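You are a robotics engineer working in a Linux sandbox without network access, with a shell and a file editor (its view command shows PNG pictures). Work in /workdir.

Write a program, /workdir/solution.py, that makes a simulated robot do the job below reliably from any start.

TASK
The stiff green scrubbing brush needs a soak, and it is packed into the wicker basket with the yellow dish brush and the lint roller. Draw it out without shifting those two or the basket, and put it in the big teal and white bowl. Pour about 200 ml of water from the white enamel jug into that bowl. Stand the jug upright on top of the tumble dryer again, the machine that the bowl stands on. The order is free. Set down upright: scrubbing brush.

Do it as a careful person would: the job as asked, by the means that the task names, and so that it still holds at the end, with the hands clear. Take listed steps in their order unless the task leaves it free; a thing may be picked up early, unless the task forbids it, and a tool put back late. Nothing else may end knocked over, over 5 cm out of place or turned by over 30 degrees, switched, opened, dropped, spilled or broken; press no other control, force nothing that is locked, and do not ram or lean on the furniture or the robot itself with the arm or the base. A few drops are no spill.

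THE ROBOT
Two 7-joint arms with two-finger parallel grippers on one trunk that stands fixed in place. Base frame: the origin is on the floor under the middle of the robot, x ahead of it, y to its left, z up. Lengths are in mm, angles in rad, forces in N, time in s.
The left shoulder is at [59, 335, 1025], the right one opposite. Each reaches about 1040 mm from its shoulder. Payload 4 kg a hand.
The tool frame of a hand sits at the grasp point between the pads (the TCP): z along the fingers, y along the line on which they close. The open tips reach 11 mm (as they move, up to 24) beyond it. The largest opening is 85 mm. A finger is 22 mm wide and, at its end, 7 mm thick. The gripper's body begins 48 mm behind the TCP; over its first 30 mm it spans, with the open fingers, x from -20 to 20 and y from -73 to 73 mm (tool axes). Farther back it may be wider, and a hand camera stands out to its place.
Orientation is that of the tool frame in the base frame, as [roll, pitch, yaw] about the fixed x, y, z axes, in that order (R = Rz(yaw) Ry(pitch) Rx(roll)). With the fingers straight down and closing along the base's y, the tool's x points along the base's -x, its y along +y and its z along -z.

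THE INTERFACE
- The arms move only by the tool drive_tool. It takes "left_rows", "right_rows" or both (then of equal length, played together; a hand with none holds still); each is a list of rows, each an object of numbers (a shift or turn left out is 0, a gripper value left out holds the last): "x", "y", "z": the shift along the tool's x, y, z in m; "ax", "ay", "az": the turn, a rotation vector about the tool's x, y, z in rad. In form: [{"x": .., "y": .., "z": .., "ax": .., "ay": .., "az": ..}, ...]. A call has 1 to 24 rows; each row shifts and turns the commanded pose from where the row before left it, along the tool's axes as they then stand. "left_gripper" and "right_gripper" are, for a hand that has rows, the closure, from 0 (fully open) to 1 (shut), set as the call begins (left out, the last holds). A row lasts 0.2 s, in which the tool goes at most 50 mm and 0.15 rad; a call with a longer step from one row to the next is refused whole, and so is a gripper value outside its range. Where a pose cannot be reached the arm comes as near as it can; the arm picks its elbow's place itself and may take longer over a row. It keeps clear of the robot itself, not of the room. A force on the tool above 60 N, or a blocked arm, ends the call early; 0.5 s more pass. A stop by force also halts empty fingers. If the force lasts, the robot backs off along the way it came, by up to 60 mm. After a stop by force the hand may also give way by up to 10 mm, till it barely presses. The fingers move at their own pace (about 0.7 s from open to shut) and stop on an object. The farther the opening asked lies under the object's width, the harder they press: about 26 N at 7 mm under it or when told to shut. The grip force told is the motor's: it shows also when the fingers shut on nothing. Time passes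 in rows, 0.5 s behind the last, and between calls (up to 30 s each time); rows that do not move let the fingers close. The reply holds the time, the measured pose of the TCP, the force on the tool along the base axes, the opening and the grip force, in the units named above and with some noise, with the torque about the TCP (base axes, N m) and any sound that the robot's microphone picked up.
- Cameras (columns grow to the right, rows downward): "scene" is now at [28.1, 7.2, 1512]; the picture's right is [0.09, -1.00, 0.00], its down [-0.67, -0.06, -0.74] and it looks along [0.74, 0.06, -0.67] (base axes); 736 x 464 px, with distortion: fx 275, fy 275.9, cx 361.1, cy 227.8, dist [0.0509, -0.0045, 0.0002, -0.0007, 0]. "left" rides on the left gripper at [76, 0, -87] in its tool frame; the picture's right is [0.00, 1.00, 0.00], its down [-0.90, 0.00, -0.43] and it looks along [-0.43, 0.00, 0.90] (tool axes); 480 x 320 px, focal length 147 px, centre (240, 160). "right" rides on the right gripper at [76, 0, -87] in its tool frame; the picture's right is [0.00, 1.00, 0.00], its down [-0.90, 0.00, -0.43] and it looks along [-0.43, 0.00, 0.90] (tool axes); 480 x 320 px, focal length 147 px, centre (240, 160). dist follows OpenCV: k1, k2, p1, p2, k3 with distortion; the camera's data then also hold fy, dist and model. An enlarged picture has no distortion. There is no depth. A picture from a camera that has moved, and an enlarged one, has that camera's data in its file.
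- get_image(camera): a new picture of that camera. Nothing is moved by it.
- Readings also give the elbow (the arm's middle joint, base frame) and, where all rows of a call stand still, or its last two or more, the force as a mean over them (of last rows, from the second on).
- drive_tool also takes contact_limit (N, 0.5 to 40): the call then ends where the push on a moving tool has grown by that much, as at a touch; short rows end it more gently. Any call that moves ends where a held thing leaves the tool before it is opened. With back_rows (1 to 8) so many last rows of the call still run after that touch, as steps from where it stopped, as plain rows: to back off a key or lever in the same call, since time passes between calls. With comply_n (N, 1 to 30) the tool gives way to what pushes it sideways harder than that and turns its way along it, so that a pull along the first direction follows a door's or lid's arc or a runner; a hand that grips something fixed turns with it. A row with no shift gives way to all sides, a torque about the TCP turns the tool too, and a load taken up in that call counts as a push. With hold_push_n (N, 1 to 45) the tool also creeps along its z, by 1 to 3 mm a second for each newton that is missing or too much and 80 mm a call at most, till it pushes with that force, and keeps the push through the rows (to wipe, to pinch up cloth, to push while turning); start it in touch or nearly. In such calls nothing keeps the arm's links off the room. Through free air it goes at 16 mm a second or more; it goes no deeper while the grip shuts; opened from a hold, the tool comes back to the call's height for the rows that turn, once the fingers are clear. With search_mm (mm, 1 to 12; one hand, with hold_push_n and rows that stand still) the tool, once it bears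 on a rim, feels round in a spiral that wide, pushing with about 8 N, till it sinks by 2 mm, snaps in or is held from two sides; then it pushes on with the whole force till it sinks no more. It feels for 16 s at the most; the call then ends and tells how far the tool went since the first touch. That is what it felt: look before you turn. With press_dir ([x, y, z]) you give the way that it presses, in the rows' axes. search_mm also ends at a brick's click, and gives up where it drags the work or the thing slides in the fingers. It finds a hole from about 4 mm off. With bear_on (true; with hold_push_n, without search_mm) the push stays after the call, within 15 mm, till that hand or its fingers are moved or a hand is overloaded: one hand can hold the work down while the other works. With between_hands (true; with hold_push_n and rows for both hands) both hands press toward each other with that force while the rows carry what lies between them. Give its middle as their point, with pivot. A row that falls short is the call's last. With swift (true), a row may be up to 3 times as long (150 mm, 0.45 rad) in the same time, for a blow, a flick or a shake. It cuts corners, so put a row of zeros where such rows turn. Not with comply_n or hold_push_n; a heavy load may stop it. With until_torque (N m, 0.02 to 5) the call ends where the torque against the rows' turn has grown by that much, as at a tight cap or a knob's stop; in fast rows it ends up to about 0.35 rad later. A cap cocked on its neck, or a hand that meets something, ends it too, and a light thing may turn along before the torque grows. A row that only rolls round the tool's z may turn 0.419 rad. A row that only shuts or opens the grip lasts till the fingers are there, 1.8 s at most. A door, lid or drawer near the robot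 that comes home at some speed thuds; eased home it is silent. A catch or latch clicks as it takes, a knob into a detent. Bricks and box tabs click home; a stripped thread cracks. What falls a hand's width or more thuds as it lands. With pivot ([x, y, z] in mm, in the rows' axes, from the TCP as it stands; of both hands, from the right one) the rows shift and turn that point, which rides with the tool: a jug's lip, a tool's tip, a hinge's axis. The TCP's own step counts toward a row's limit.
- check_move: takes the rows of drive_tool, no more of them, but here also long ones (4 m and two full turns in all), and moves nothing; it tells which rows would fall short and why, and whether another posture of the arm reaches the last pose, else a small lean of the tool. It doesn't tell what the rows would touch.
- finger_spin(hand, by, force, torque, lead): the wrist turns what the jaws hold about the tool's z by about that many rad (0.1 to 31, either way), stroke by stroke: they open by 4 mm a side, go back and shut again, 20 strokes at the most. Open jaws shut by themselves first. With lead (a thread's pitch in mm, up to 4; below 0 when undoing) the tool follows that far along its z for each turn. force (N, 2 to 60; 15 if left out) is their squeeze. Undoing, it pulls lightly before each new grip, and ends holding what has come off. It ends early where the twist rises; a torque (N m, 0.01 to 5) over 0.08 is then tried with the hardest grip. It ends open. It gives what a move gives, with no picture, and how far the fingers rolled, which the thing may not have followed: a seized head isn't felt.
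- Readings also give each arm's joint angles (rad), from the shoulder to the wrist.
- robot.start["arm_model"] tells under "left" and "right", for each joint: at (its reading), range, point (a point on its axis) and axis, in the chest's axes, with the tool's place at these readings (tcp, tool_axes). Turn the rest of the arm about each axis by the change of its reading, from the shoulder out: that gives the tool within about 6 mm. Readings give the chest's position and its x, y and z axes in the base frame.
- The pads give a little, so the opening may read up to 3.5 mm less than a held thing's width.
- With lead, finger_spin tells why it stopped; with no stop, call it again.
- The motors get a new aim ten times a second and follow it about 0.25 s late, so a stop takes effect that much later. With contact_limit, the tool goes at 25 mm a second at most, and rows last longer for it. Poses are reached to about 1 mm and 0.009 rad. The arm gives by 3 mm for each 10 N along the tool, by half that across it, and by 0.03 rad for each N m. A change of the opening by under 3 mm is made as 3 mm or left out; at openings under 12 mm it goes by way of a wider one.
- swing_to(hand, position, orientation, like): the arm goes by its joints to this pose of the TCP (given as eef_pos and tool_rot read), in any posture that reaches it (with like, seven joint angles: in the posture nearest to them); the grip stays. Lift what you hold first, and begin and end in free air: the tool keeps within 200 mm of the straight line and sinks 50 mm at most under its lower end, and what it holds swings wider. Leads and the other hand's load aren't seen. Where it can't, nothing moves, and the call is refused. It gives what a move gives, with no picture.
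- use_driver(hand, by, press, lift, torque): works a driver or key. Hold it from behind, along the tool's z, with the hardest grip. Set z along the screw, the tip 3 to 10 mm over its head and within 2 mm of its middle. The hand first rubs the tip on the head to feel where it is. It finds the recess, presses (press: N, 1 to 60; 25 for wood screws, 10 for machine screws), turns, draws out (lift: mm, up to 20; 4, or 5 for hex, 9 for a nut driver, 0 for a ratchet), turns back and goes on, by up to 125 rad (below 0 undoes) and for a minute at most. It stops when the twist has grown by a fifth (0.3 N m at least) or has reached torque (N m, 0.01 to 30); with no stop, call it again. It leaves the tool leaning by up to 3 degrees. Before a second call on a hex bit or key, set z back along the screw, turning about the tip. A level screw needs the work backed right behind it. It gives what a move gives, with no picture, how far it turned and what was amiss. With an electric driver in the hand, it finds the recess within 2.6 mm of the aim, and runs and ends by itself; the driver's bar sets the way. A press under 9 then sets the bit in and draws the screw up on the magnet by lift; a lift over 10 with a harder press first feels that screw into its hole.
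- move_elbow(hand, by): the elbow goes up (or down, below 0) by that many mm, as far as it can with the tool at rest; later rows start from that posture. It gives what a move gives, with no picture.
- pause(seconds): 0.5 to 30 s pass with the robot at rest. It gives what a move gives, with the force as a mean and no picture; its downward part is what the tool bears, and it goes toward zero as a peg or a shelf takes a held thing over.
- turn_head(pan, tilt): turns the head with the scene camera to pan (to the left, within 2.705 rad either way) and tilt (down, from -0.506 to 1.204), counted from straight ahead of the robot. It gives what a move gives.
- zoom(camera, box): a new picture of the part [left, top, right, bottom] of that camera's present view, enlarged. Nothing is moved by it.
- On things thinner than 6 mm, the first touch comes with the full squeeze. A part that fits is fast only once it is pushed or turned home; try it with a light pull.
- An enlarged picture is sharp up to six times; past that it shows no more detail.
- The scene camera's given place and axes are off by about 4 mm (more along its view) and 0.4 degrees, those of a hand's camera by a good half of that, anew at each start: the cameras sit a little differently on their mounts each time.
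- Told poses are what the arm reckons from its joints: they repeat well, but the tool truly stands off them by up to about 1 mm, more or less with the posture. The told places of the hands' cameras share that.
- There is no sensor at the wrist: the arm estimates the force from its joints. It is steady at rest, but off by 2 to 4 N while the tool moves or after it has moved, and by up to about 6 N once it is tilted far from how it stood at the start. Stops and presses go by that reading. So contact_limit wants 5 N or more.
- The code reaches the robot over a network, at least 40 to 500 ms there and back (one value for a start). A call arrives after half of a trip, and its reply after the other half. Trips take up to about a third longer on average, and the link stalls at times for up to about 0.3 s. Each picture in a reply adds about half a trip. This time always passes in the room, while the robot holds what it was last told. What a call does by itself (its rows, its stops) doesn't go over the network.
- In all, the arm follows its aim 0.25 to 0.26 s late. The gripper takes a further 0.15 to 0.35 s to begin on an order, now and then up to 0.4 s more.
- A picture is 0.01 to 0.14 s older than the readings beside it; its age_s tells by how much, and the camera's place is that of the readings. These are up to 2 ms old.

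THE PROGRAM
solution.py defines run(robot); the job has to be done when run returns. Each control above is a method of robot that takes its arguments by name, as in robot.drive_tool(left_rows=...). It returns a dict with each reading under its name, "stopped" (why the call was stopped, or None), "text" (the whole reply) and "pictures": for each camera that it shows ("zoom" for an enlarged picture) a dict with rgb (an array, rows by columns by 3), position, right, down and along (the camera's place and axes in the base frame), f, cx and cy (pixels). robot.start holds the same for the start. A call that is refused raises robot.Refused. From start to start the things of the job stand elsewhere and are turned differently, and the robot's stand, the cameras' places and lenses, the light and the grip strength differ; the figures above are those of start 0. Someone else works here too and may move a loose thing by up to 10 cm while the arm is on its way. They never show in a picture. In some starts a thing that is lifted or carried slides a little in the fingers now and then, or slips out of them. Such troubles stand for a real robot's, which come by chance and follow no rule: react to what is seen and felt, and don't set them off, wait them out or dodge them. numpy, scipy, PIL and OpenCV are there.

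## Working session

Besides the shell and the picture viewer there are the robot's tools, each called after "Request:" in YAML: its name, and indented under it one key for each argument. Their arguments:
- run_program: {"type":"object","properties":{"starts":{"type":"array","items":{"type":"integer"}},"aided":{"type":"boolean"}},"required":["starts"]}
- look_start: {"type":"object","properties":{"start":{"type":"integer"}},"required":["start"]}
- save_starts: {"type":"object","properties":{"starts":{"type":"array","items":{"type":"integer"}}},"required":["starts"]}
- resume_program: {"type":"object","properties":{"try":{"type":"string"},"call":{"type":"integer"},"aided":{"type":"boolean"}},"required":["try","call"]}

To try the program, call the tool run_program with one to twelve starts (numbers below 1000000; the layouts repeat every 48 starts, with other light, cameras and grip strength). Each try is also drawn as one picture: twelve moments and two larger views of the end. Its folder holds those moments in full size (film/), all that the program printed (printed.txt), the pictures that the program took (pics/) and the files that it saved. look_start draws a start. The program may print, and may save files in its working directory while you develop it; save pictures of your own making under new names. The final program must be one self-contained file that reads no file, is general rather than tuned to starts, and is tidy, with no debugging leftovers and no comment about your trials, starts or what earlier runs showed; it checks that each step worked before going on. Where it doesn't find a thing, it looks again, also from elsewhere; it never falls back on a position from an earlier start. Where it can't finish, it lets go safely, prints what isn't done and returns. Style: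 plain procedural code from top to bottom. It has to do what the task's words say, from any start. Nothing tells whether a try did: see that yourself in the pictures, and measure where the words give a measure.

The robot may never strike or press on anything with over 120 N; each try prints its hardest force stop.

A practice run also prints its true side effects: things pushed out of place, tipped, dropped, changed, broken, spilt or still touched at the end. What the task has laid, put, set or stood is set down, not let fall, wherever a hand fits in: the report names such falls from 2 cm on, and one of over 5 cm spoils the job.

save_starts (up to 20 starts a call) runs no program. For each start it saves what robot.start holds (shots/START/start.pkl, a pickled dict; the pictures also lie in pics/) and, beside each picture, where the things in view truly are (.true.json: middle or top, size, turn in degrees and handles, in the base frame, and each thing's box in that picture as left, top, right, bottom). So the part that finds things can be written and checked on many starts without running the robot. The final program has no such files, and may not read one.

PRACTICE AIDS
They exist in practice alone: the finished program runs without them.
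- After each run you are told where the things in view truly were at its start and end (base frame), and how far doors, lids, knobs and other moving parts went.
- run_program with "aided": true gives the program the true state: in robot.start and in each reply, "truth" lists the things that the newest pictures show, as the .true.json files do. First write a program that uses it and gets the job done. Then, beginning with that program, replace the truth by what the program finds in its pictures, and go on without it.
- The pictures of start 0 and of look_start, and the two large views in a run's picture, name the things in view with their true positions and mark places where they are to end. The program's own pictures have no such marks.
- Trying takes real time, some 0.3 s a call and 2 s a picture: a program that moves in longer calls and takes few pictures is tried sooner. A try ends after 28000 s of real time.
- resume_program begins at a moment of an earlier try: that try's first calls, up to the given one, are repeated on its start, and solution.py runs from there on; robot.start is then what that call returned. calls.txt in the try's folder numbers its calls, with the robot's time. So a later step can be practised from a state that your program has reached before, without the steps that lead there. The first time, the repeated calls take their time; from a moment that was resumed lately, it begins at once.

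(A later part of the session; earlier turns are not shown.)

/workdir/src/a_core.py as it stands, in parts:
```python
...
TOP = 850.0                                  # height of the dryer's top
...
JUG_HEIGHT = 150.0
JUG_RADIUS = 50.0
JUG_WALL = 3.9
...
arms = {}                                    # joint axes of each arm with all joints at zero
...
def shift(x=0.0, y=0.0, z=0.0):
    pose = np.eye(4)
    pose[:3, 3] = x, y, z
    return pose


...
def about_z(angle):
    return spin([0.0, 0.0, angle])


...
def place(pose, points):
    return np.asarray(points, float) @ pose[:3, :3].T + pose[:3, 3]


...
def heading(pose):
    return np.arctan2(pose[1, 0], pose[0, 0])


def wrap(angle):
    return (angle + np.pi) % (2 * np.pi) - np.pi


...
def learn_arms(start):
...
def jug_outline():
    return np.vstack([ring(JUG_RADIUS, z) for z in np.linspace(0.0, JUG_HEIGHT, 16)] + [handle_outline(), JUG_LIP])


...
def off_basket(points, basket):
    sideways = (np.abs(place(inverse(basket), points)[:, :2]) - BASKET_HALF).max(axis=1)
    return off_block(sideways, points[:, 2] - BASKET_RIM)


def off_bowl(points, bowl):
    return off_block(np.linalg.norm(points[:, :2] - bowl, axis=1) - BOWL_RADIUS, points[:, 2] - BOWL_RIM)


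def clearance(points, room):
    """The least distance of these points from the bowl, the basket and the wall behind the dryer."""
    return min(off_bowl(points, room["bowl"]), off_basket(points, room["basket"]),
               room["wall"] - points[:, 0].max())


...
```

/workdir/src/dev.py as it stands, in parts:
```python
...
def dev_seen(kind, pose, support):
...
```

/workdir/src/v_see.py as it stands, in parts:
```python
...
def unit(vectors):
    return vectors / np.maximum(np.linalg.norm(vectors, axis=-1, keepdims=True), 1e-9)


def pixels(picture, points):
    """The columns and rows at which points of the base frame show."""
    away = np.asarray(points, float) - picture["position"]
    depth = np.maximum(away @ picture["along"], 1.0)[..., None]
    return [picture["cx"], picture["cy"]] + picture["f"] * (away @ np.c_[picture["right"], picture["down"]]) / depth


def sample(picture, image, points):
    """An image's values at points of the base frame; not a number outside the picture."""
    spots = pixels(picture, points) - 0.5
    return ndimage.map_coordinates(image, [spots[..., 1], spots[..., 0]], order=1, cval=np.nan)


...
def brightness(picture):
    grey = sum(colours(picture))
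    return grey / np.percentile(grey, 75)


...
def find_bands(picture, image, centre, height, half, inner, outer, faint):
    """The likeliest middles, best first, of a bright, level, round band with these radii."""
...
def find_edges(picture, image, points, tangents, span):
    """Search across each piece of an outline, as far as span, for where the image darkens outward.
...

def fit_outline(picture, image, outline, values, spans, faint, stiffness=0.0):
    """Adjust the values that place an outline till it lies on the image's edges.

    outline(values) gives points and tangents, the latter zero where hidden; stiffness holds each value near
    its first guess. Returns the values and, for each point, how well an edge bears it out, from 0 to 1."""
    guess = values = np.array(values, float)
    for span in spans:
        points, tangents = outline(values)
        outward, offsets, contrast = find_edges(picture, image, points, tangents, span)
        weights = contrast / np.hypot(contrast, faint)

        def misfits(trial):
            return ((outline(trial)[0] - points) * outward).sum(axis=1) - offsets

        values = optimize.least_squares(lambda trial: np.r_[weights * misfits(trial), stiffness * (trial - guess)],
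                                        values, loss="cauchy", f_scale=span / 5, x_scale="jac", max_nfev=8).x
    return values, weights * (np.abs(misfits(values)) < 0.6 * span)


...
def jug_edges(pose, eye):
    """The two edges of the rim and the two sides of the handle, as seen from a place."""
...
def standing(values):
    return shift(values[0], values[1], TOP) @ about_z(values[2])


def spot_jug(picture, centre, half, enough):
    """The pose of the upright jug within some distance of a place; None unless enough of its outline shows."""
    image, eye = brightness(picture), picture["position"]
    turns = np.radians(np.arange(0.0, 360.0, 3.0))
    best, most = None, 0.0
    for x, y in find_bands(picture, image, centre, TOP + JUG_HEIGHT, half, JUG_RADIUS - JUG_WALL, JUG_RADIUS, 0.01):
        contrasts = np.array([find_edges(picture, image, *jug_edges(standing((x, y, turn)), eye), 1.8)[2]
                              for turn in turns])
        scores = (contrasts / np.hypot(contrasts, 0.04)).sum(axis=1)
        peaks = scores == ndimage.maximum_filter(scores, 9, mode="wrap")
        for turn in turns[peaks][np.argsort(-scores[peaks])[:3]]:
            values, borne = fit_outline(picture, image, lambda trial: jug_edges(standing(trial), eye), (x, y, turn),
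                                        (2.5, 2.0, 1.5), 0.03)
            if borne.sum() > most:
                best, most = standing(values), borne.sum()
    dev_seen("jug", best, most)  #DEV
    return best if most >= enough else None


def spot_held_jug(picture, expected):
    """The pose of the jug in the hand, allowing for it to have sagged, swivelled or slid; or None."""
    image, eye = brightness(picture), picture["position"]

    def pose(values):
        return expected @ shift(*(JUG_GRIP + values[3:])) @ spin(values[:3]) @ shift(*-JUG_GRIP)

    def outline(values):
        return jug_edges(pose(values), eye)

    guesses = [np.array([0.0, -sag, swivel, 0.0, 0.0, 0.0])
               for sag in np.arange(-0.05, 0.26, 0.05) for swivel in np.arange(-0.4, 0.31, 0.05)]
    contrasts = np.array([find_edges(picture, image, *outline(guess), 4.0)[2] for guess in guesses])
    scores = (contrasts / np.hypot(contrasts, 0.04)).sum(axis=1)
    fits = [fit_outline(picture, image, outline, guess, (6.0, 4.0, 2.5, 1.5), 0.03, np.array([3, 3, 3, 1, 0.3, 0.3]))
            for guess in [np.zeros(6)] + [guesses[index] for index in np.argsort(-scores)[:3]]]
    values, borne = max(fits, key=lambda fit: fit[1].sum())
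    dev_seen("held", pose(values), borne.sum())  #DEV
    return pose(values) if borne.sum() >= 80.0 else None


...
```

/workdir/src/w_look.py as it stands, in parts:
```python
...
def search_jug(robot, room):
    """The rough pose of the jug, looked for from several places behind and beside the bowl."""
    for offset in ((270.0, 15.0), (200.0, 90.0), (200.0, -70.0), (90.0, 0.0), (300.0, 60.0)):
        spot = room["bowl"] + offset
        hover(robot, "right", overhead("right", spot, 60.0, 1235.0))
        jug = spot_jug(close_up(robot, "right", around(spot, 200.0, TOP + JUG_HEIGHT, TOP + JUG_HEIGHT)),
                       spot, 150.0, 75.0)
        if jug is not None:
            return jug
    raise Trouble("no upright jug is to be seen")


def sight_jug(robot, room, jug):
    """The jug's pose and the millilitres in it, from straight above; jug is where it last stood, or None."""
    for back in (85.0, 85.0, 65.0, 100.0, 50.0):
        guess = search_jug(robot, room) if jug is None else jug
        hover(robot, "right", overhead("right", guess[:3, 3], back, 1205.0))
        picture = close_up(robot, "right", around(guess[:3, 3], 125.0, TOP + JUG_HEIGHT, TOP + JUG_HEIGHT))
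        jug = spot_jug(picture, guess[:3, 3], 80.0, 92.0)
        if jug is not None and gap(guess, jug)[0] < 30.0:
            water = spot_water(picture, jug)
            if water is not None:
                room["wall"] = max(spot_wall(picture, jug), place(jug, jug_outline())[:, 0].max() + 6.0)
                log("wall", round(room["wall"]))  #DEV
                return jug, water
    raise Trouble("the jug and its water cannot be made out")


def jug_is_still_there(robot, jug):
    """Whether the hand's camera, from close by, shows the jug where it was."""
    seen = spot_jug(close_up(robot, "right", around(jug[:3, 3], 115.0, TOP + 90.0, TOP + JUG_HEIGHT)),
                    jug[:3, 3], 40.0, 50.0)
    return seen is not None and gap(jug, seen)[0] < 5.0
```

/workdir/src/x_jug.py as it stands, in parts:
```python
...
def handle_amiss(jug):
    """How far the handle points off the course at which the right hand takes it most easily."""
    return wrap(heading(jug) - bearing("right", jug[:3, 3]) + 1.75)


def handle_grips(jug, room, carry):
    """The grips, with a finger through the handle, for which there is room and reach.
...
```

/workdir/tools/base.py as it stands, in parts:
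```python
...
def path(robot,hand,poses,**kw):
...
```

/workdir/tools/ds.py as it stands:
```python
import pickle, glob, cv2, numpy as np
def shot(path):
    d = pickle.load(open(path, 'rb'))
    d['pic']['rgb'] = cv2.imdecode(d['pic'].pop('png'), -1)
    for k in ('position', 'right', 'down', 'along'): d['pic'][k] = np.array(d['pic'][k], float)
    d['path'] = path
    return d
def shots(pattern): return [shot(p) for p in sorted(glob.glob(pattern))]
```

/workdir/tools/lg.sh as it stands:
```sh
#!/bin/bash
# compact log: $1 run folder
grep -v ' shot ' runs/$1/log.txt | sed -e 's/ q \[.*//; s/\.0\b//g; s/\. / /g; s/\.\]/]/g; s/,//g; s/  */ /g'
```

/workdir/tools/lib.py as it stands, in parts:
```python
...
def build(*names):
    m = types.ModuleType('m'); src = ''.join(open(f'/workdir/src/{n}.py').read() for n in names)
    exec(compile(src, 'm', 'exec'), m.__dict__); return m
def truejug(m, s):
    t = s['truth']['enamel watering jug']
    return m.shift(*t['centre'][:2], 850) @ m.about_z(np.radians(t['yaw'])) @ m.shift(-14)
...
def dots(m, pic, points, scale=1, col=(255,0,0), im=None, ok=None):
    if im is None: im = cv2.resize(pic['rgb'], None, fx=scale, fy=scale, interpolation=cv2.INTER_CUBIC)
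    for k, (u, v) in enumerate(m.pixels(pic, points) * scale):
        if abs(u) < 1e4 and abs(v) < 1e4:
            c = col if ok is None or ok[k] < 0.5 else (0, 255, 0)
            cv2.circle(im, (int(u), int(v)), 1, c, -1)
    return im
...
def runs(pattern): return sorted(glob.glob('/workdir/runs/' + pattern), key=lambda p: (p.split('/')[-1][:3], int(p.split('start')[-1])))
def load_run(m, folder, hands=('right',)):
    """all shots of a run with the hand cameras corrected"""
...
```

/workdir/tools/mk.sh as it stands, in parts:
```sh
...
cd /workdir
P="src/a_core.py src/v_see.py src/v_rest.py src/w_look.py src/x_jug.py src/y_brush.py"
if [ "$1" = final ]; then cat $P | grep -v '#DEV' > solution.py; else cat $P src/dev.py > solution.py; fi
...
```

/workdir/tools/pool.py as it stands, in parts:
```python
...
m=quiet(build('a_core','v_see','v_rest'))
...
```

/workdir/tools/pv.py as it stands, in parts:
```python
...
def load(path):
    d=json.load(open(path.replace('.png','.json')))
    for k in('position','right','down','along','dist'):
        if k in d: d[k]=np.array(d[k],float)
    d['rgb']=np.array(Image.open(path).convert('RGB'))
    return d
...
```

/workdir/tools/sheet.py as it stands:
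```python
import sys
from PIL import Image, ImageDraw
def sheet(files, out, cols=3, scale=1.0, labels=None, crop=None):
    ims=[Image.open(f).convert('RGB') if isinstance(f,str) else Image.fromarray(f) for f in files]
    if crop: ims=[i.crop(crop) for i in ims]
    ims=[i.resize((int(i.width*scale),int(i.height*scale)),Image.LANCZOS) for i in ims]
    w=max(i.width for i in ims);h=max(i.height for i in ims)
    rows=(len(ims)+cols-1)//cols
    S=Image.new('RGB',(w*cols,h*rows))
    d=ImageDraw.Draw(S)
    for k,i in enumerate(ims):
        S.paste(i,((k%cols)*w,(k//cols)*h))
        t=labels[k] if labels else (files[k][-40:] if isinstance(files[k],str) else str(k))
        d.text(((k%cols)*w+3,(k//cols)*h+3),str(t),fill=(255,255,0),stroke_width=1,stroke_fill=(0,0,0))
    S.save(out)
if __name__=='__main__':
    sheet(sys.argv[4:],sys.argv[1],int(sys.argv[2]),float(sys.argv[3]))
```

View /workdir/view/a.png

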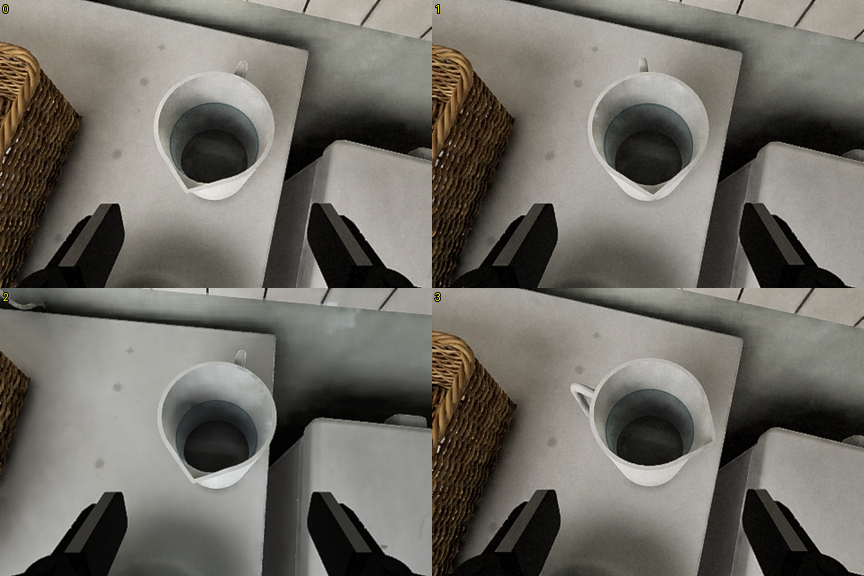

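```bash
cd /workdir && cat > /tmp/t2.py <<'E'
import sys; sys.path.insert(0,'/workdir/tools')
from pool import *
import pickle, collections
D=[]
for f in runs('012*'):
    for s in load_run(m,f):
        if s['tag'].startswith('jug') and 'enamel watering jug' in s['truth']: D.append(s)
for f in runs('01[34]*'):
    for s in shots(f+'/shot_*.pkl'):
        s['tag']=s['path'].split('_')[-1][:-4]; s['start']=f.split('start')[-1]
        if s['tag'] in('sightjugr','searchjugr','jugisstilltherer') and 'enamel watering jug' in s['truth']: D.append(s)
D=[s for s in D if s['truth']['enamel watering jug'].get('tilt',0)<2 and abs(s['truth']['enamel watering jug']['centre'][2]-925)<3]
C=collections.defaultdict(list)
for s in D:
    J=truejug(m,s); e=s['pic']['position']-J[:3,3]
    rel=np.degrees(m.wrap(m.heading(J)-np.arctan2(-e[1],-e[0])))
    C[s['tag']].append((int(rel),'enamel watering jug' in s.get('fresh',['enamel watering jug'])))
for k,v in C.items(): print(k,len(v),sum(f for _,f in v),sorted(r for r,_ in v))
pickle.dump(D,open('/tmp/D.pkl','wb'))
E
python /tmp/t2.py
```

```text
jugtop 24 24 [-162, -156, -147, -133, -105, -98, -74, -20, 18, 18, 39, 43, 45, 52, 57, 60, 74, 75, 79, 81, 102, 104, 126, 136]
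searchjugr 10 10 [-166, -103, -62, 5, 18, 35, 74, 85, 104, 124]
sightjugr 47 47 [-179, -169, -163, -137, -131, -119, -116, -114, -108, -108, -107, -103, -102, -101, -101, -99, -98, -98, -96, -95, -94, -93, -93, -85, -82, -81, -79, -74, -26, -24, -21, -18, -17, 3, 13, 27, 47, 48, 60, 62, 78, 79, 79, 98, 115, 133, 163]
jugisstilltherer 67 67 [-170, -170, -169, -164, -163, -157, -157, -157, -156, -156, -156, -156, -155, -155, -155, -155, -155, -155, -152, -147, -146, -146, -145, -145, -144, -144, -144, -144, -144, -144, -144, -144, -141, -138, -138, -138, -138, -138, -137, -137, -137, -137, -137, -137, -137, -137, -135, -134, -131, -116, -109, -106, -104, -93, -31, -18, -14, -8, 12, 58, 69, 73, 90, 113, 113, 145, 161]
```

```bash
cd /workdir && cat > /tmp/t3.py <<'E'
import sys; sys.path.insert(0,'/workdir/tools')
from pool import *
import pickle
D=pickle.load(open('/tmp/D.pkl','rb'))
turns=np.radians(np.arange(0,360,3.))
R=[]
for s in D:
    J=truejug(m,s); pic=s['pic']; im=m.brightness(pic); eye=pic['position']
    # position from a fit started at the truth
    v,b=m.fit_outline(pic,im,lambda t:m.jug_edges(m.standing(t),eye),(J[0,3],J[1,3],m.heading(J)),(2.5,2,1.5),0.03)
    rows=[]
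    for t in turns:
        p,tg=m.jug_edges(m.standing((v[0],v[1],m.heading(J)+t)),eye)
        vis=(np.linalg.norm(tg,axis=1)>0)&~np.isnan(m.sample(pic,im,p))
        rows.append((m.find_edges(pic,im,p,tg,1.5)[2],m.find_edges(pic,-im,p,tg,1.5)[2],vis))
    R.append((s['path'],s['tag'],np.array(rows),b.sum(),np.linalg.norm(v[:2]-J[:2,3]),np.degrees(m.wrap(v[2]-m.heading(J)))))
pickle.dump(R,open('/tmp/R.pkl','wb'))
E
python /tmp/t3.py; cat > /tmp/t4.py <<'E'
import pickle,numpy as np
R=pickle.load(open('/tmp/R.pkl','rb'))
def ev(name,f):
    out=[]
    for tagset in (('jugtop','searchjugr','sightjugr'),('jugisstilltherer',)):
        M=[]
        for p,tag,rows,b,e,y in R:
            if tag not in tagset: continue
            sc=f(rows[:,0],rows[:,1],rows[:,2])
            near=np.r_[sc[:3],sc[-2:]].max(); far=sc[5:-4].max()
            M.append(near-far)
        M=np.sort(M); out.append(f'bad {np.sum(M<0)} {np.round(M[:6],1)} med {np.median(M):.1f}')
    print(name,' || '.join(out))
w=lambda c,f:c/np.hypot(c,f)
H=np.arange(len(R[0][2][0,0]))>=144
ev('old',lambda a,b,v:w(a,.04).sum(1))
for f in (.04,.08,.15):
  for base in (0,.2,.35,.5):
    ev(f'f{f} base{base}',lambda a,b,v:(w(a,f)-base*v).sum(1))
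    ev(f'   abs f{f} base{base}',lambda a,b,v:(w(np.maximum(a,b),f)-base*v).sum(1))
E
python /tmp/t4.py
```

```text
old bad 4 [-3.8 -2.7 -1.8 -0.9  2.7  3. ] med 31.7 || bad 5 [-13.7  -2.6  -2.1  -0.6  -0.5   0.4] med 15.1
f0.04 base0 bad 4 [-3.8 -2.7 -1.8 -0.9  2.7  3. ] med 31.7 || bad 5 [-13.7  -2.6  -2.1  -0.6  -0.5   0.4] med 15.1
   abs f0.04 base0 bad 8 [-13.2 -11.1  -4.6  -3.1  -2.1  -1.8] med 18.0 || bad 10 [-16.6 -14.4 -12.6 -12.3  -8.1  -5.4] med 9.6
f0.04 base0.2 bad 1 [-1.8  2.3  2.7  3.1  3.1  3.4] med 28.0 || bad 3 [-12.1  -9.4  -5.7   1.8   2.7   3. ] med 15.1
   abs f0.04 base0.2 bad 3 [-5.6 -4.3 -0.2  1.8  3.3  3.8] med 19.1 || bad 10 [-9.  -6.  -5.5 -5.5 -2.5 -2.2] med 9.5
f0.04 base0.35 bad 1 [-1.8  2.   2.1  2.8  2.8  3.1] med 25.0 || bad 4 [-19.6 -16.8  -1.5  -0.2   0.3   2.2] med 13.0
   abs f0.04 base0.35 bad 2 [-1.4 -1.1  0.8  3.3  4.1  4.5] med 19.9 || bad 8 [-3.5 -3.3 -3.3 -2.7 -2.5 -1.5] med 9.5
f0.04 base0.5 bad 4 [-3.1 -2.1 -1.8 -1.7  1.5  2.2] med 20.7 || bad 9 [-27.1 -24.1  -6.8  -5.1  -3.3  -2.8] med 9.6
   abs f0.04 base0.5 bad 2 [-3.3 -1.4  3.3  4.1  4.5  5.2] med 20.3 || bad 6 [-11.   -5.3  -4.7  -2.4  -1.5  -1.5] med 9.4
f0.08 base0 bad 4 [-2.7 -1.9 -1.7 -0.3  2.6  3.6] med 31.8 || bad 2 [-11.1  -1.4   0.5   0.6   0.9   1.3] med 16.6
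   abs f0.08 base0 bad 4 [-9.1 -5.4 -0.9 -0.   0.8  1.1] med 21.6 || bad 9 [-11.1 -10.1  -9.9  -8.1  -6.1  -4.1] med 11.3
f0.08 base0.2 bad 1 [-1.9  2.2  2.3  3.2  3.9  4.3] med 28.9 || bad 4 [-11.4  -8.9  -3.9  -0.3   3.5   4.2] med 16.6
   abs f0.08 base0.2 bad 2 [-1.5 -0.4  1.4  2.9  4.2  4.9] med 22.4 || bad 8 [-3.6 -3.5 -2.7 -2.7 -2.7 -2.1] med 11.3
f0.08 base0.35 bad 2 [-1.9 -0.8  1.2  1.7  2.9  3.4] med 24.9 || bad 6 [-18.9 -16.2  -3.2  -2.   -0.9  -0.8] med 15.0
   abs f0.08 base0.35 bad 1 [-2.6  0.4  2.9  4.2  4.9  5. ] med 22.3 || bad 6 [-6.1 -4.8 -2.1 -1.1 -1.  -0.4] med 10.6
f0.08 base0.5 bad 4 [-6.5 -4.5 -1.9 -1.6  1.1  1.3] med 20.5 || bad 13 [-26.4 -23.6  -9.5  -6.6  -6.2  -6. ] med 9.0
   abs f0.08 base0.5 bad 2 [-7.4 -0.7  0.4  4.2  4.4  4.9] med 21.1 || bad 9 [-13.6  -8.8  -7.8  -4.7  -2.5  -1.8] med 7.7
f0.15 base0 bad 4 [-3.  -2.2 -2.1 -1.2  1.1  3.7] med 28.9 || bad 4 [-9.2 -1.7 -1.3 -0.9  0.7  0.9] med 16.5
   abs f0.15 base0 bad 3 [-6.6 -3.2 -0.2  0.2  1.   2.6] med 20.5 || bad 9 [-10.2  -7.7  -7.3  -5.4  -5.4  -5. ] med 10.8
f0.15 base0.2 bad 1 [-2.2  0.7  1.3  3.3  3.4  3.5] med 25.9 || bad 4 [-11.7  -9.1  -2.8  -2.5   1.7   2.2] med 16.5
   abs f0.15 base0.2 bad 1 [-1.4  1.   2.3  2.6  2.9  5. ] med 21.3 || bad 7 [-4.4 -3.4 -2.2 -2.2 -0.1 -0.1] med 10.8
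f0.15 base0.35 bad 3 [-3.4 -2.2 -2.2  0.7  2.8  3. ] med 22.0 || bad 8 [-19.2 -16.4  -5.7  -3.   -3.   -2.7] med 11.6
   abs f0.15 base0.35 bad 1 [-4.7  0.5  1.7  2.6  3.4  5. ] med 20.8 || bad 7 [-9.7 -6.1 -4.7 -2.8 -1.7 -0.9] med 10.1
f0.15 base0.5 bad 7 [-9.1 -7.9 -2.9 -2.2 -1.3 -0.6] med 18.0 || bad 16 [-26.7 -23.8 -11.6 -10.5  -8.1  -8.1] med 6.0
   abs f0.15 base0.5 bad 2 [-9.5 -5.2  1.7  2.3  2.6  2.8] med 18.6 || bad 14 [-17.2 -12.1 -11.5  -6.4  -5.5  -5.2] med 4.7
```

```bash
cd /workdir && cat > /tmp/t5.py <<'E'
import sys; sys.path.insert(0,'/workdir/tools')
from pool import *
import pickle
R=pickle.load(open('/tmp/R.pkl','rb')); D=pickle.load(open('/tmp/D.pkl','rb'))
w=lambda c,f:c/np.hypot(c,f)
M=[]
for (p,tag,rows,b,e,y),s in zip(R,D):
    if tag=='jugisstilltherer': continue
    sc=(w(rows[:,0],.06)-.2*rows[:,2]).sum(1)
    M.append((np.r_[sc[:3],sc[-2:]].max()-sc[5:-4].max(),p,s,b,e,y))
M.sort(key=lambda a:a[0]); ims=[]
for mg,p,s,b,e,y in M[:6]:
    J=truejug(m,s); pic=s['pic']; im=m.brightness(pic); eye=pic['position']
    v,bo=m.fit_outline(pic,im,lambda t:m.jug_edges(m.standing(t),eye),(J[0,3],J[1,3],m.heading(J)),(2.5,2,1.5),0.03)
    print(round(mg,1),p[14:],round(b),round(e,1),round(y,1))
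    pts,t=m.jug_edges(m.standing(v),eye); vis=np.linalg.norm(t,axis=1)>0
    c=m.pixels(pic,[v[0],v[1],1000]); r=np.ptp(m.pixels(pic,pts[:72]),axis=0).max()*.72; k=400/(2*r)
    I=dots(m,pic,pts[vis],k,ok=bo[vis]); I=cv2.copyMakeBorder(I,400,400,400,400,0); u,vv=(c*k).astype(int)+400
    ims.append(I[vv-200:vv+200,u-200:u+200])
sheet(ims,'/workdir/view/a.png',3,1)
E
python /tmp/t5.py
```

```text
-1.7 012_start6/shot_010_jugtop.pkl 131 0.7 0.8
2.4 012_start15/shot_012_jugtop.pkl 93 0.9 0.6
2.8 012_start6/shot_012_jugtop.pkl 93 0.9 0.4
3.1 012_start16/shot_010_jugtop.pkl 121 1.4 -0.7
3.5 012_start5/shot_012_jugtop.pkl 92 0.1 -1.4
3.6 012_start16/shot_012_jugtop.pkl 90 0.7 0.3
```

View /workdir/view/a.png

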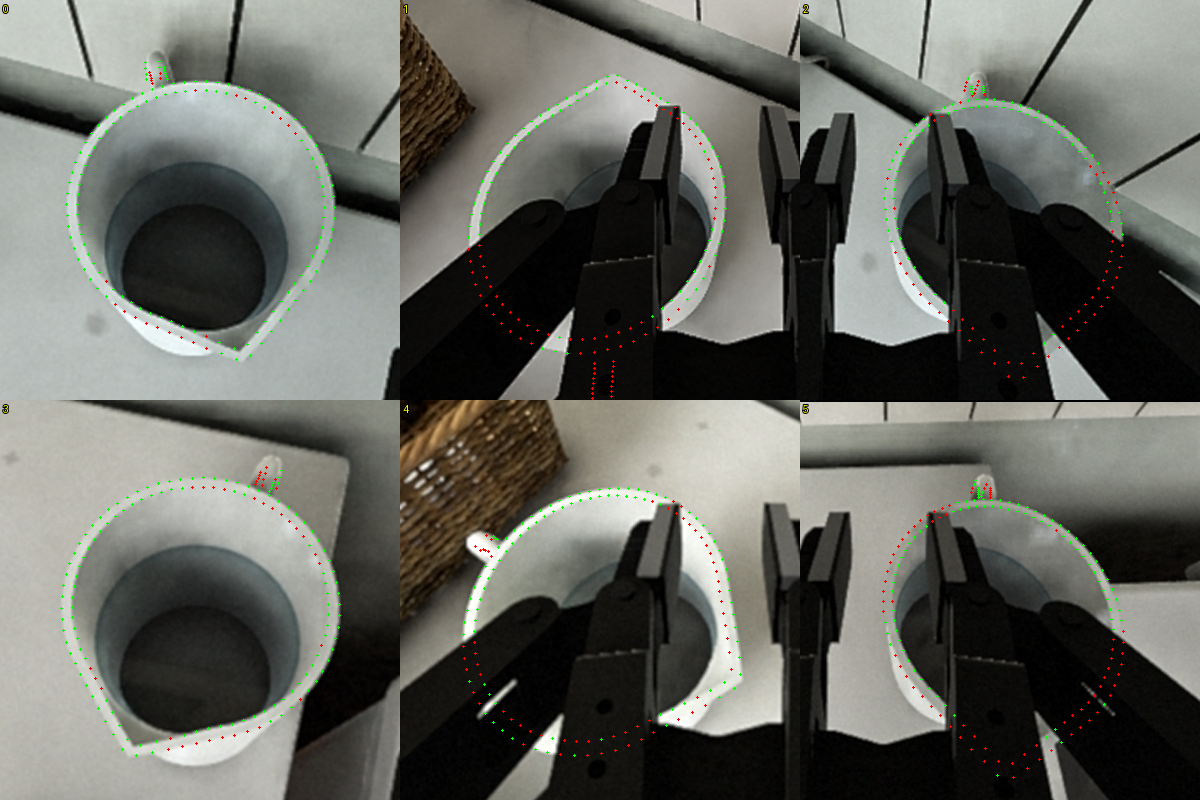

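```bash
cd /workdir && cat > /tmp/t6.py <<'E'
import sys; sys.path.insert(0,'/workdir/tools')
from pool import *
import pickle
D=pickle.load(open('/tmp/D.pkl','rb'))
turns=np.radians(np.arange(0,360,3.))
R=[]
for s in D:
    J=truejug(m,s); pic=s['pic']; im=m.brightness(pic); eye=pic['position']
    v,b=m.fit_outline(pic,im,lambda t:m.jug_edges(m.standing(t),eye),(J[0,3],J[1,3],m.heading(J)),(2.5,2,1.5),0.03)
    rows=[]
    for t in turns:
        p,tg=m.jug_edges(m.standing((v[0],v[1],m.heading(J)+t)),eye)
        vis=(np.linalg.norm(tg,axis=1)>0)&~np.isnan(m.sample(pic,im,p))
        r=[]
        for sg in (1,-1):
            o,off,c=m.find_edges(pic,sg*im,p,tg,1.5)
            rays=p-eye; al=m.unit(np.cross(o,rays)); half=np.maximum(np.abs(rays@pic['along'])/pic['f'],0.4)[:,None]*al
            q=p+off[:,None]*o
            r+= [c,np.abs(np.nan_to_num(m.sample(pic,im,q+half)-m.sample(pic,im,q-half)))]
        rows.append(r+[vis])
    tag=s['tag']
    if tag=='jugtop' and np.linalg.norm(eye-J[:3,3])<330: tag='close'
    R.append((s['path'],tag,np.array(rows)))
pickle.dump(R,open('/tmp/R2.pkl','wb'))
E
python /tmp/t6.py; cat > /tmp/t7.py <<'E'
import pickle,numpy as np
R=pickle.load(open('/tmp/R2.pkl','rb'))
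def ev(name,f):
    out=[]
    for tagset in (('jugtop','searchjugr','sightjugr'),('jugisstilltherer','close')):
        M=[]
        for p,tag,rows in R:
            if tag not in tagset: continue
            sc=f(*rows.transpose(1,0,2))
            near=np.r_[sc[:3],sc[-2:]].max(); far=sc[5:-4].max()
            M.append(near-far)
        M=np.sort(M); out.append(f'bad {np.sum(M<0)} {np.round(M[:6],1)} med {np.median(M):.1f}')
    print(name,' || '.join(out))
def w(c,a,f,k): return c/np.sqrt(c*c+f*f+(k*a)**2)
for f in (.03,.06):
 for k in (0,4,8):
  for base in (.1,.25):
    ev(f'f{f} k{k} base{base}',lambda a,aa,b,bb,v:(w(a,aa,f,k)-base*v).sum(1))
    ev(f' abs              ',lambda a,aa,b,bb,v:(np.maximum(w(a,aa,f,k),w(b,bb,f,k))-base*v).sum(1))
E
python /tmp/t7.py
```

```text
f0.03 k0 base0.1 bad 1 [-2.   3.2  4.3  4.8  7.1  8.2] med 31.6 || bad 6 [-11.1  -7.5  -4.9  -2.1  -1.4  -0.4] med 14.0
 abs               bad 3 [-3.2 -2.6 -1.3  0.8  0.9  2.7] med 18.6 || bad 13 [-15.2 -13.8 -11.3 -10.4 -10.1  -9.7] med 6.8
f0.03 k0 base0.25 bad 1 [-2.   2.9  4.3  7.1  7.2  7.3] med 29.5 || bad 3 [-15.  -12.2  -5.1   1.    1.4   1.7] med 13.3
 abs               bad 0 [2.2 3.1 3.4 4.1 4.1 6. ] med 18.6 || bad 11 [-9.5 -7.5 -5.7 -5.6 -5.3 -4.6] med 7.1
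f0.03 k4 base0.1 bad 0 [1.  4.5 6.4 7.5 9.1 9.4] med 32.6 || bad 5 [-6.  -3.6 -3.1 -1.9 -0.6  1.1] med 15.1
 abs               bad 0 [3.3 4.  4.7 5.3 5.6 6.5] med 25.7 || bad 10 [-7.  -3.8 -3.6 -3.  -2.7 -2.3] med 10.8
f0.03 k4 base0.25 bad 0 [1.  4.5 6.1 7.2 8.9 9.1] med 29.1 || bad 3 [-11.1  -9.3  -1.    0.2   1.6   2.1] med 14.0
 abs               bad 0 [ 6.5  7.1  8.7  9.4  9.8 10.5] med 26.9 || bad 4 [-3.4 -1.6 -0.3 -0.   1.3  1.5] med 11.9
f0.03 k8 base0.1 bad 0 [1.  4.2 5.5 9.  9.7 9.8] med 30.2 || bad 4 [-2.  -2.  -1.5 -0.   1.   1.3] med 14.5
 abs               bad 0 [5.4 6.3 6.4 6.5 7.2 7.6] med 26.0 || bad 5 [-3.5 -2.6 -1.9 -1.5 -1.1  0.6] med 11.9
f0.03 k8 base0.25 bad 0 [1.  4.2 5.2 7.8 8.7 9.6] med 25.9 || bad 4 [-9.  -7.4 -1.  -0.7  0.3  0.9] med 12.5
 abs               bad 0 [ 6.5  9.1  9.8 10.8 11.4 11.7] med 26.0 || bad 2 [-1.5 -0.7  0.6  1.9  2.5  2.9] med 11.0
f0.06 k0 base0.1 bad 1 [-1.7  3.3  4.2  7.8  8.3  9.2] med 33.4 || bad 3 [-8.1 -6.6 -4.1  0.5  1.4  1.5] med 14.9
 abs               bad 0 [3.6 4.4 4.5 4.6 4.7 8.1] med 21.4 || bad 11 [-9.5 -7.6 -7.3 -6.8 -5.8 -4.2] med 9.7
f0.06 k0 base0.25 bad 1 [-1.7  3.   4.2  7.8  8.   8.1] med 29.5 || bad 3 [-14.1 -11.5  -2.8   0.3   2.3   2.6] med 14.9
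 abs               bad 0 [4.6 4.7 9.2 9.5 9.8 9.9] med 22.5 || bad 9 [-3.8 -3.4 -2.8 -2.6 -2.2 -1.7] med 10.1
f0.06 k4 base0.1 bad 0 [1.1 4.3 6.9 8.1 8.7 9.3] med 33.3 || bad 3 [-3.8 -3.5 -1.2  1.1  2.1  2.4] med 15.7
 abs               bad 0 [ 6.6  7.   8.1  8.3  9.8 10.4] med 27.6 || bad 5 [-3.5 -2.2 -1.4 -1.3 -0.1  0.3] med 12.8
f0.06 k4 base0.25 bad 0 [1.1 4.3 6.6 7.8 8.1 8.7] med 29.1 || bad 2 [-11.   -8.6   0.3   1.2   1.4   1.8] med 13.8
 abs               bad 0 [ 6.6  8.3 11.8 12.  12.2 12.2] med 28.5 || bad 3 [-2.2 -1.3 -0.7  1.4  1.6  1.9] med 12.9
f0.06 k8 base0.1 bad 0 [1.6 4.  7.3 9.1 9.1 9.6] med 30.0 || bad 2 [-1.5 -0.4  0.2  0.6  2.5  2.6] med 13.9
 abs               bad 0 [ 7.   8.   8.9  9.7  9.9 10.4] med 26.9 || bad 3 [-1.3 -1.  -0.5  0.8  2.2  2.6] med 12.8
f0.06 k8 base0.25 bad 0 [1.6 4.  7.  7.4 8.8 9.1] med 25.6 || bad 3 [-9.  -7.2 -1.   0.1  0.5  1.8] med 11.9
 abs               bad 0 [ 7.   9.7 10.6 11.7 12.1 12.1] med 27.3 || bad 2 [-1.2 -1.   2.3  2.5  2.8  3.1] med 12.1
```

```bash
cd /workdir && python - <<'E'
import re
p='src/v_see.py'; s=open(p).read()
a=s.index('def spot_jug('); b=s.index('def spot_held_jug')
s=s[:a]+'''def spot_jug(picture, centre, half, enough):
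    """The pose of the upright jug within some distance of a place; None unless enough of its outline shows."""
    image, eye = brightness(picture), picture["position"]
    turns = np.radians(np.arange(0.0, 360.0, 3.0))

    def outline(values):
        return jug_edges(standing(values), eye)

    def score(values):
        return agreement(picture, image, *outline(values))

    fits = []
    for x, y in find_bands(picture, image, centre, TOP + JUG_HEIGHT, half, JUG_RADIUS - JUG_WALL, JUG_RADIUS, 0.01):
        scores = np.array([score((x, y, turn)) for turn in turns])
        peaks = scores == ndimage.maximum_filter(scores, 9, mode="wrap")
        fits += [fit_outline(picture, image, outline, (x, y, turn), (2.5, 2.0, 1.5), 0.03)[0]
                 for turn in turns[peaks][np.argsort(-scores[peaks])[:3]]]
    best = max(fits, key=score)
    dev_seen("jug", standing(best), score(best))  #DEV
    return standing(best) if score(best) >= enough else None


'''+s[b:]
s=s.replace('''def fit_outline(''','''def agreement(picture, image, points, tangents):
    """How well edges of the image, either way round, run along an outline; bare pieces count against it."""
    rays = points - picture["position"]
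    across = unit(np.cross(rays, tangents))
    half = np.maximum(np.abs(rays @ picture["along"]) / picture["f"], 0.4)[:, None]
    probes = points + np.linspace(-1.0, 1.0, 5)[:, None, None] * across
    edge, skew = [np.abs(sample(picture, image, probes + half * way) - sample(picture, image, probes - half * way))
                  for way in (across, unit(np.cross(across, rays)))]
    match = (edge / np.sqrt(edge ** 2 + (8.0 * skew) ** 2 + 0.06 ** 2)).max(axis=0)
    return np.nansum((match - 0.3) * across.any(axis=1))


def fit_outline(''')
open(p,'w').write(s)
E
cat > /tmp/t8.py <<'E'
import sys; sys.path.insert(0,'/workdir/tools')
from pool import *
import pickle,collections
from multiprocessing import Pool
D=pickle.load(open('/tmp/D.pkl','rb'))
def one(i):
    s=D[i]; J=truejug(m,s); tag=s['tag']
    if tag=='jugtop' and np.linalg.norm(s['pic']['position']-J[:3,3])<330: tag='jugisstilltherer'
    t=time.time(); rng=np.random.default_rng(i)
    half={'jugisstilltherer':40,'searchjugr':150}.get(tag,80)
    m.spot_jug(s['pic'],J[:3,3]+rng.uniform(-.3,.3,3)*half,half,0); P,sc=m.LAST; t=time.time()-t
    # the same picture with no jug in the searched area
    neg=0
    if tag!='jugisstilltherer':
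        m.spot_jug(s['pic'],J[:3,3]+[-20,150,0],60,0); neg=m.LAST[1]
    else:
        neg=m.agreement(s['pic'],m.brightness(s['pic']),*m.jug_edges(m.shift(5,5)@J,s['pic']['position']))
    return tag,s['path'][14:],np.linalg.norm(P[:2,3]-J[:2,3]),np.degrees(m.wrap(m.heading(P)-m.heading(J))),sc,neg,t
with Pool(2) as p: R=p.map(one,range(len(D)))
for tag in ('jugtop','searchjugr','sightjugr','jugisstilltherer'):
    r=[x for x in R if x[0]==tag]
    print(tag,len(r),'pos',np.sort([x[2] for x in r])[-4:],'yaw',np.sort([abs(x[3]) for x in r])[-7:],'sc',np.sort([x[4] for x in r])[:6],'neg',np.sort([x[5] for x in r])[-4:],'t',max(x[6] for x in r))
    for x in r:
        if x[2]>4 or abs(x[3])>6: print('   ',x[1],np.round(x[2:],1))
E
python /tmp/t8.py
```

```text
jugtop 12 pos [1.9 2.  2.5 2.7] yaw [0.6 0.7 0.7 0.8 1.  1.2 1.4] sc [64.  70.5 71.1 72.6 79.4 80.6] neg [14.4 15.1 16.7 20.5] t 0.37461066246032715
searchjugr 10 pos [1.4 1.6 1.7 2.2] yaw [0.2 0.5 0.7 0.7 1.1 1.2 1.7] sc [61.7 66.4 72.5 74.1 76.8 78.2] neg [20.9 21.1 22.7 28.2] t 0.37850046157836914
sightjugr 47 pos [2.1 2.2 2.2 2.8] yaw [0.9 0.9 1.  1.  1.  1.1 1.6] sc [62.3 63.5 64.9 65.5 66.  66.8] neg [21.1 21.4 24.2 24.3] t 0.36530065536499023
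jugisstilltherer 79 pos [ 2.5  2.8  3.1 95.7] yaw [ 12.7  78.9  82.3  85.9 116.3 133.6 175.7] sc [20.3 30.9 31.3 32.  33.1 33.6] neg [42.  42.6 47.5 54.9] t 0.3680994510650635
    012_start5/shot_012_jugtop.pkl [   0.1 -116.3   46.4   21.2    0.3]
    012_start9/shot_012_jugtop.pkl [ 0.7 -8.8 39.7  1.   0.4]
    012_start15/shot_012_jugtop.pkl [  95.7 -175.7   37.3    1.3    0.4]
    014_start1/shot_014_jugisstilltherer.pkl [ 2.8 12.7 63.9  1.8  0.3]
    014_start4/shot_014_jugisstilltherer.pkl [ 3.1 85.9 20.3  6.   0.3]
    014_start5/shot_008_jugisstilltherer.pkl [  0.9 -82.3  57.8  15.8   0.3]
    014_start6/shot_010_jugisstilltherer.pkl [ 0.6 78.9 31.3 -8.6  0.3]
    014_start13/shot_008_jugisstilltherer.pkl [   1.3 -133.6   33.1   -4.7    0.3]
```

```bash
cd /workdir && sed -i 's/spot, 150.0, 75.0)/spot, 150.0, 42.0)/; s/guess\[:3, 3\], 80.0, 92.0)/guess[:3, 3], 80.0, 45.0)/; s/jug\[:3, 3\], 40.0, 50.0)/jug[:3, 3], 40.0, 15.0)/' src/w_look.py && cat > /tmp/t9.py <<'E'
import sys; sys.path.insert(0,'/workdir/tools')
from lib import *
import pickle,json
m=build('a_core','v_see','v_rest','w_look','x_jug')
DRY={0:795,1:795,2:745,3:695,4:795,5:795,6:695,7:745,8:745,9:745,10:745,11:695,12:695,13:745,14:745,15:795,16:745,17:745,18:745,19:795}
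for s in range(20):
    st=pickle.load(open(f'/workdir/shots/{s}/start.pkl','rb')); m.learn_arms(st)
    T={}
    for c in ('left','right','scene'):
        for t in json.load(open(f'/workdir/shots/{s}/pics/000_{c}.true.json'))['things']: T[t['name']]=t
    t=T['enamel watering jug'];b=T['scrubbing brush']['centre']
    J=m.shift(*t['centre'][:2],850)@m.about_z(np.radians(t['yaw']))@m.shift(-14)
    room=dict(bowl=np.array(T['teal mixing bowl']['centre'][:2]),basket=m.shift(b[0]+3,b[1],850),wall=DRY[s]+290)
    J=J@m.about_z(-m.handle_amiss(J)); sh=m.arms['right']['shoulder'][:2]
    d=lambda P:np.linalg.norm(P[:2,3]-sh)
    best=J
    for x in np.arange(5,200,5):
        P=m.shift(-x)@J
        if m.clearance(m.place(P,m.jug_outline()),room)<18 or not any(m.handle_grips(P,room,.5)): break
        best=P
    dry=[t for n,t in T.items() if 'dryer' in n]
    print(s,'jug',J[:2,3].round(),'bowl',room['bowl'],'basket',b[:2],'d',round(d(J)),'can',round(J[0,3]-best[0,3]),'->',round(d(best)),'clr',round(m.off_bowl(m.place(P,m.jug_outline()),room['bowl'])),round(m.off_basket(m.place(P,m.jug_outline()),room['basket'])), dry[0]['centre'] if dry and 'centre' in dry[0] else '')
E
python /tmp/t9.py; tools/lg.sh 014_start13 | grep -A14 -m1 'take_handle' | cut -c1-150 | tail -3;  grep -E 'carry_jug|stand_jug' runs/014_start13/log.txt | head -8 | cut -c1-190
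```

```text
0 jug [ 873. -248.] bowl [ 617. -179.] basket [797.0, 143.0] d 818 can 90 -> 729 clr 15 209 
1 jug [ 968. -109.] bowl [ 649. -113.] basket [731.0, 180.0] d 936 can 140 -> 801 clr 14 108 [504.0, -175.0, 760.0]
2 jug [ 881. -187.] bowl [ 641. -111.] basket [747.0, 188.0] d 834 can 75 -> 760 clr 18 194 
3 jug [ 856. -166.] bowl [ 510. -197.] basket [618.0, 80.0] d 814 can 170 -> 649 clr 14 66 
4 jug [ 859. -126.] bowl [594. -90.] basket [721.0, 180.0] d 826 can 90 -> 739 clr 14 125 
5 jug [839. -87.] bowl [601. -73.] basket [765.0, 180.0] d 818 can 60 -> 761 clr 13 87 
6 jug [903. -89.] bowl [ 536. -160.] basket [697.0, 235.0] d 878 can 195 -> 693 clr 26 143 
7 jug [ 763. -142.] bowl [ 553. -171.] basket [705.0, 130.0] d 729 can 30 -> 700 clr 18 92 
8 jug [ 901. -123.] bowl [ 624. -167.] basket [747.0, 200.0] d 868 can 100 -> 771 clr 18 142 
9 jug [ 808. -149.] bowl [ 564. -150.] basket [747.0, 213.0] d 771 can 65 -> 708 clr 14 181 
10 jug [881. -23.] bowl [ 630. -116.] basket [747.0, 220.0] d 878 can 95 -> 790 clr 17 64 
11 jug [876. -41.] bowl [615. -65.] basket [697.0, 276.0] d 867 can 80 -> 792 clr 17 137 
12 jug [ 884. -184.] bowl [ 566. -178.] basket [697.0, 204.0] d 838 can 140 -> 701 clr 13 206 
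13 jug [ 961. -137.] bowl [ 571. -188.] basket [747.0, 136.0] d 923 can 195 -> 734 clr 42 92 
14 jug [ 916. -137.] bowl [ 622. -150.] basket [715.0, 130.0] d 879 can 115 -> 767 clr 15 87 
15 jug [ 924. -175.] bowl [ 657. -160.] basket [797.0, 121.0] d 879 can 90 -> 791 clr 13 115 
16 jug [ 847. -154.] bowl [ 577. -115.] basket [747.0, 237.0] d 808 can 95 -> 716 clr 15 209 
17 jug [ 879. -154.] bowl [ 608. -105.] basket [717.0, 180.0] d 839 can 95 -> 746 clr 18 152 
18 jug [871. -57.] bowl [ 602. -103.] basket [696.0, 180.0] d 857 can 95 -> 768 clr 15 58 
19 jug [908. -40.] bowl [619. -96.] basket [797.0, 198.0] d 897 can 115 -> 790 clr 18 59 
 137 leave_handle r [ 939 -184 990] err 0 0.000 F [-2.1 -1.1 1.8] w 22 0.1
 137 ! stops so far: 1
 139.3 leave_handle r [ 896 -171 1021] err 0.7 0.002 F [-0.9 -2 1.7] w 22 0
 132.9    carry_jug r [ 941. -176.  994.] err 22.8 0.034 F [-1.0, -0.9, -7.1] w 8.8 30.7 q [ 0.4  1.1  0.2  0.7  0.7  0.7 -0.7]
 135.0    carry_jug r [ 940. -184.  988.] err 21.9 0.033 F [0.4, -0.9, -3.2] w 8.8 30.9 q [ 0.4  1.1  0.2  0.7  0.7  0.6 -0.7]
 187.1    carry_jug r [ 934. -156. 1009.] err 26.4 0.036 F [-0.3, -0.9, -6.9] w 8.8 30.5 q [ 0.4  1.  -0.   0.8  1.   0.7 -0.5]
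 190.0    carry_jug r [ 931. -201.  986.] err 23.7 0.031 F [1.0, -0.1, -8.2] w 8.8 30.6 q [ 0.2  0.9 -0.1  1.   0.9  0.4 -0.6]
 220.2    carry_jug r [ 912. -171. 1010.] err 25.8 0.031 F [-0.6, -0.1, -4.9] w 8.8 30.4 q [ 0.5  1.1  0.2  0.5  0.8  1.  -0.6]
 222.7    carry_jug r [ 898. -213. 1027.] err 18.0 0.018 F [-0.9, 0.2, -8.3] w 8.8 30.0 q [ 0.4  0.9  0.2  1.   0.8  0.6 -1. ]
```

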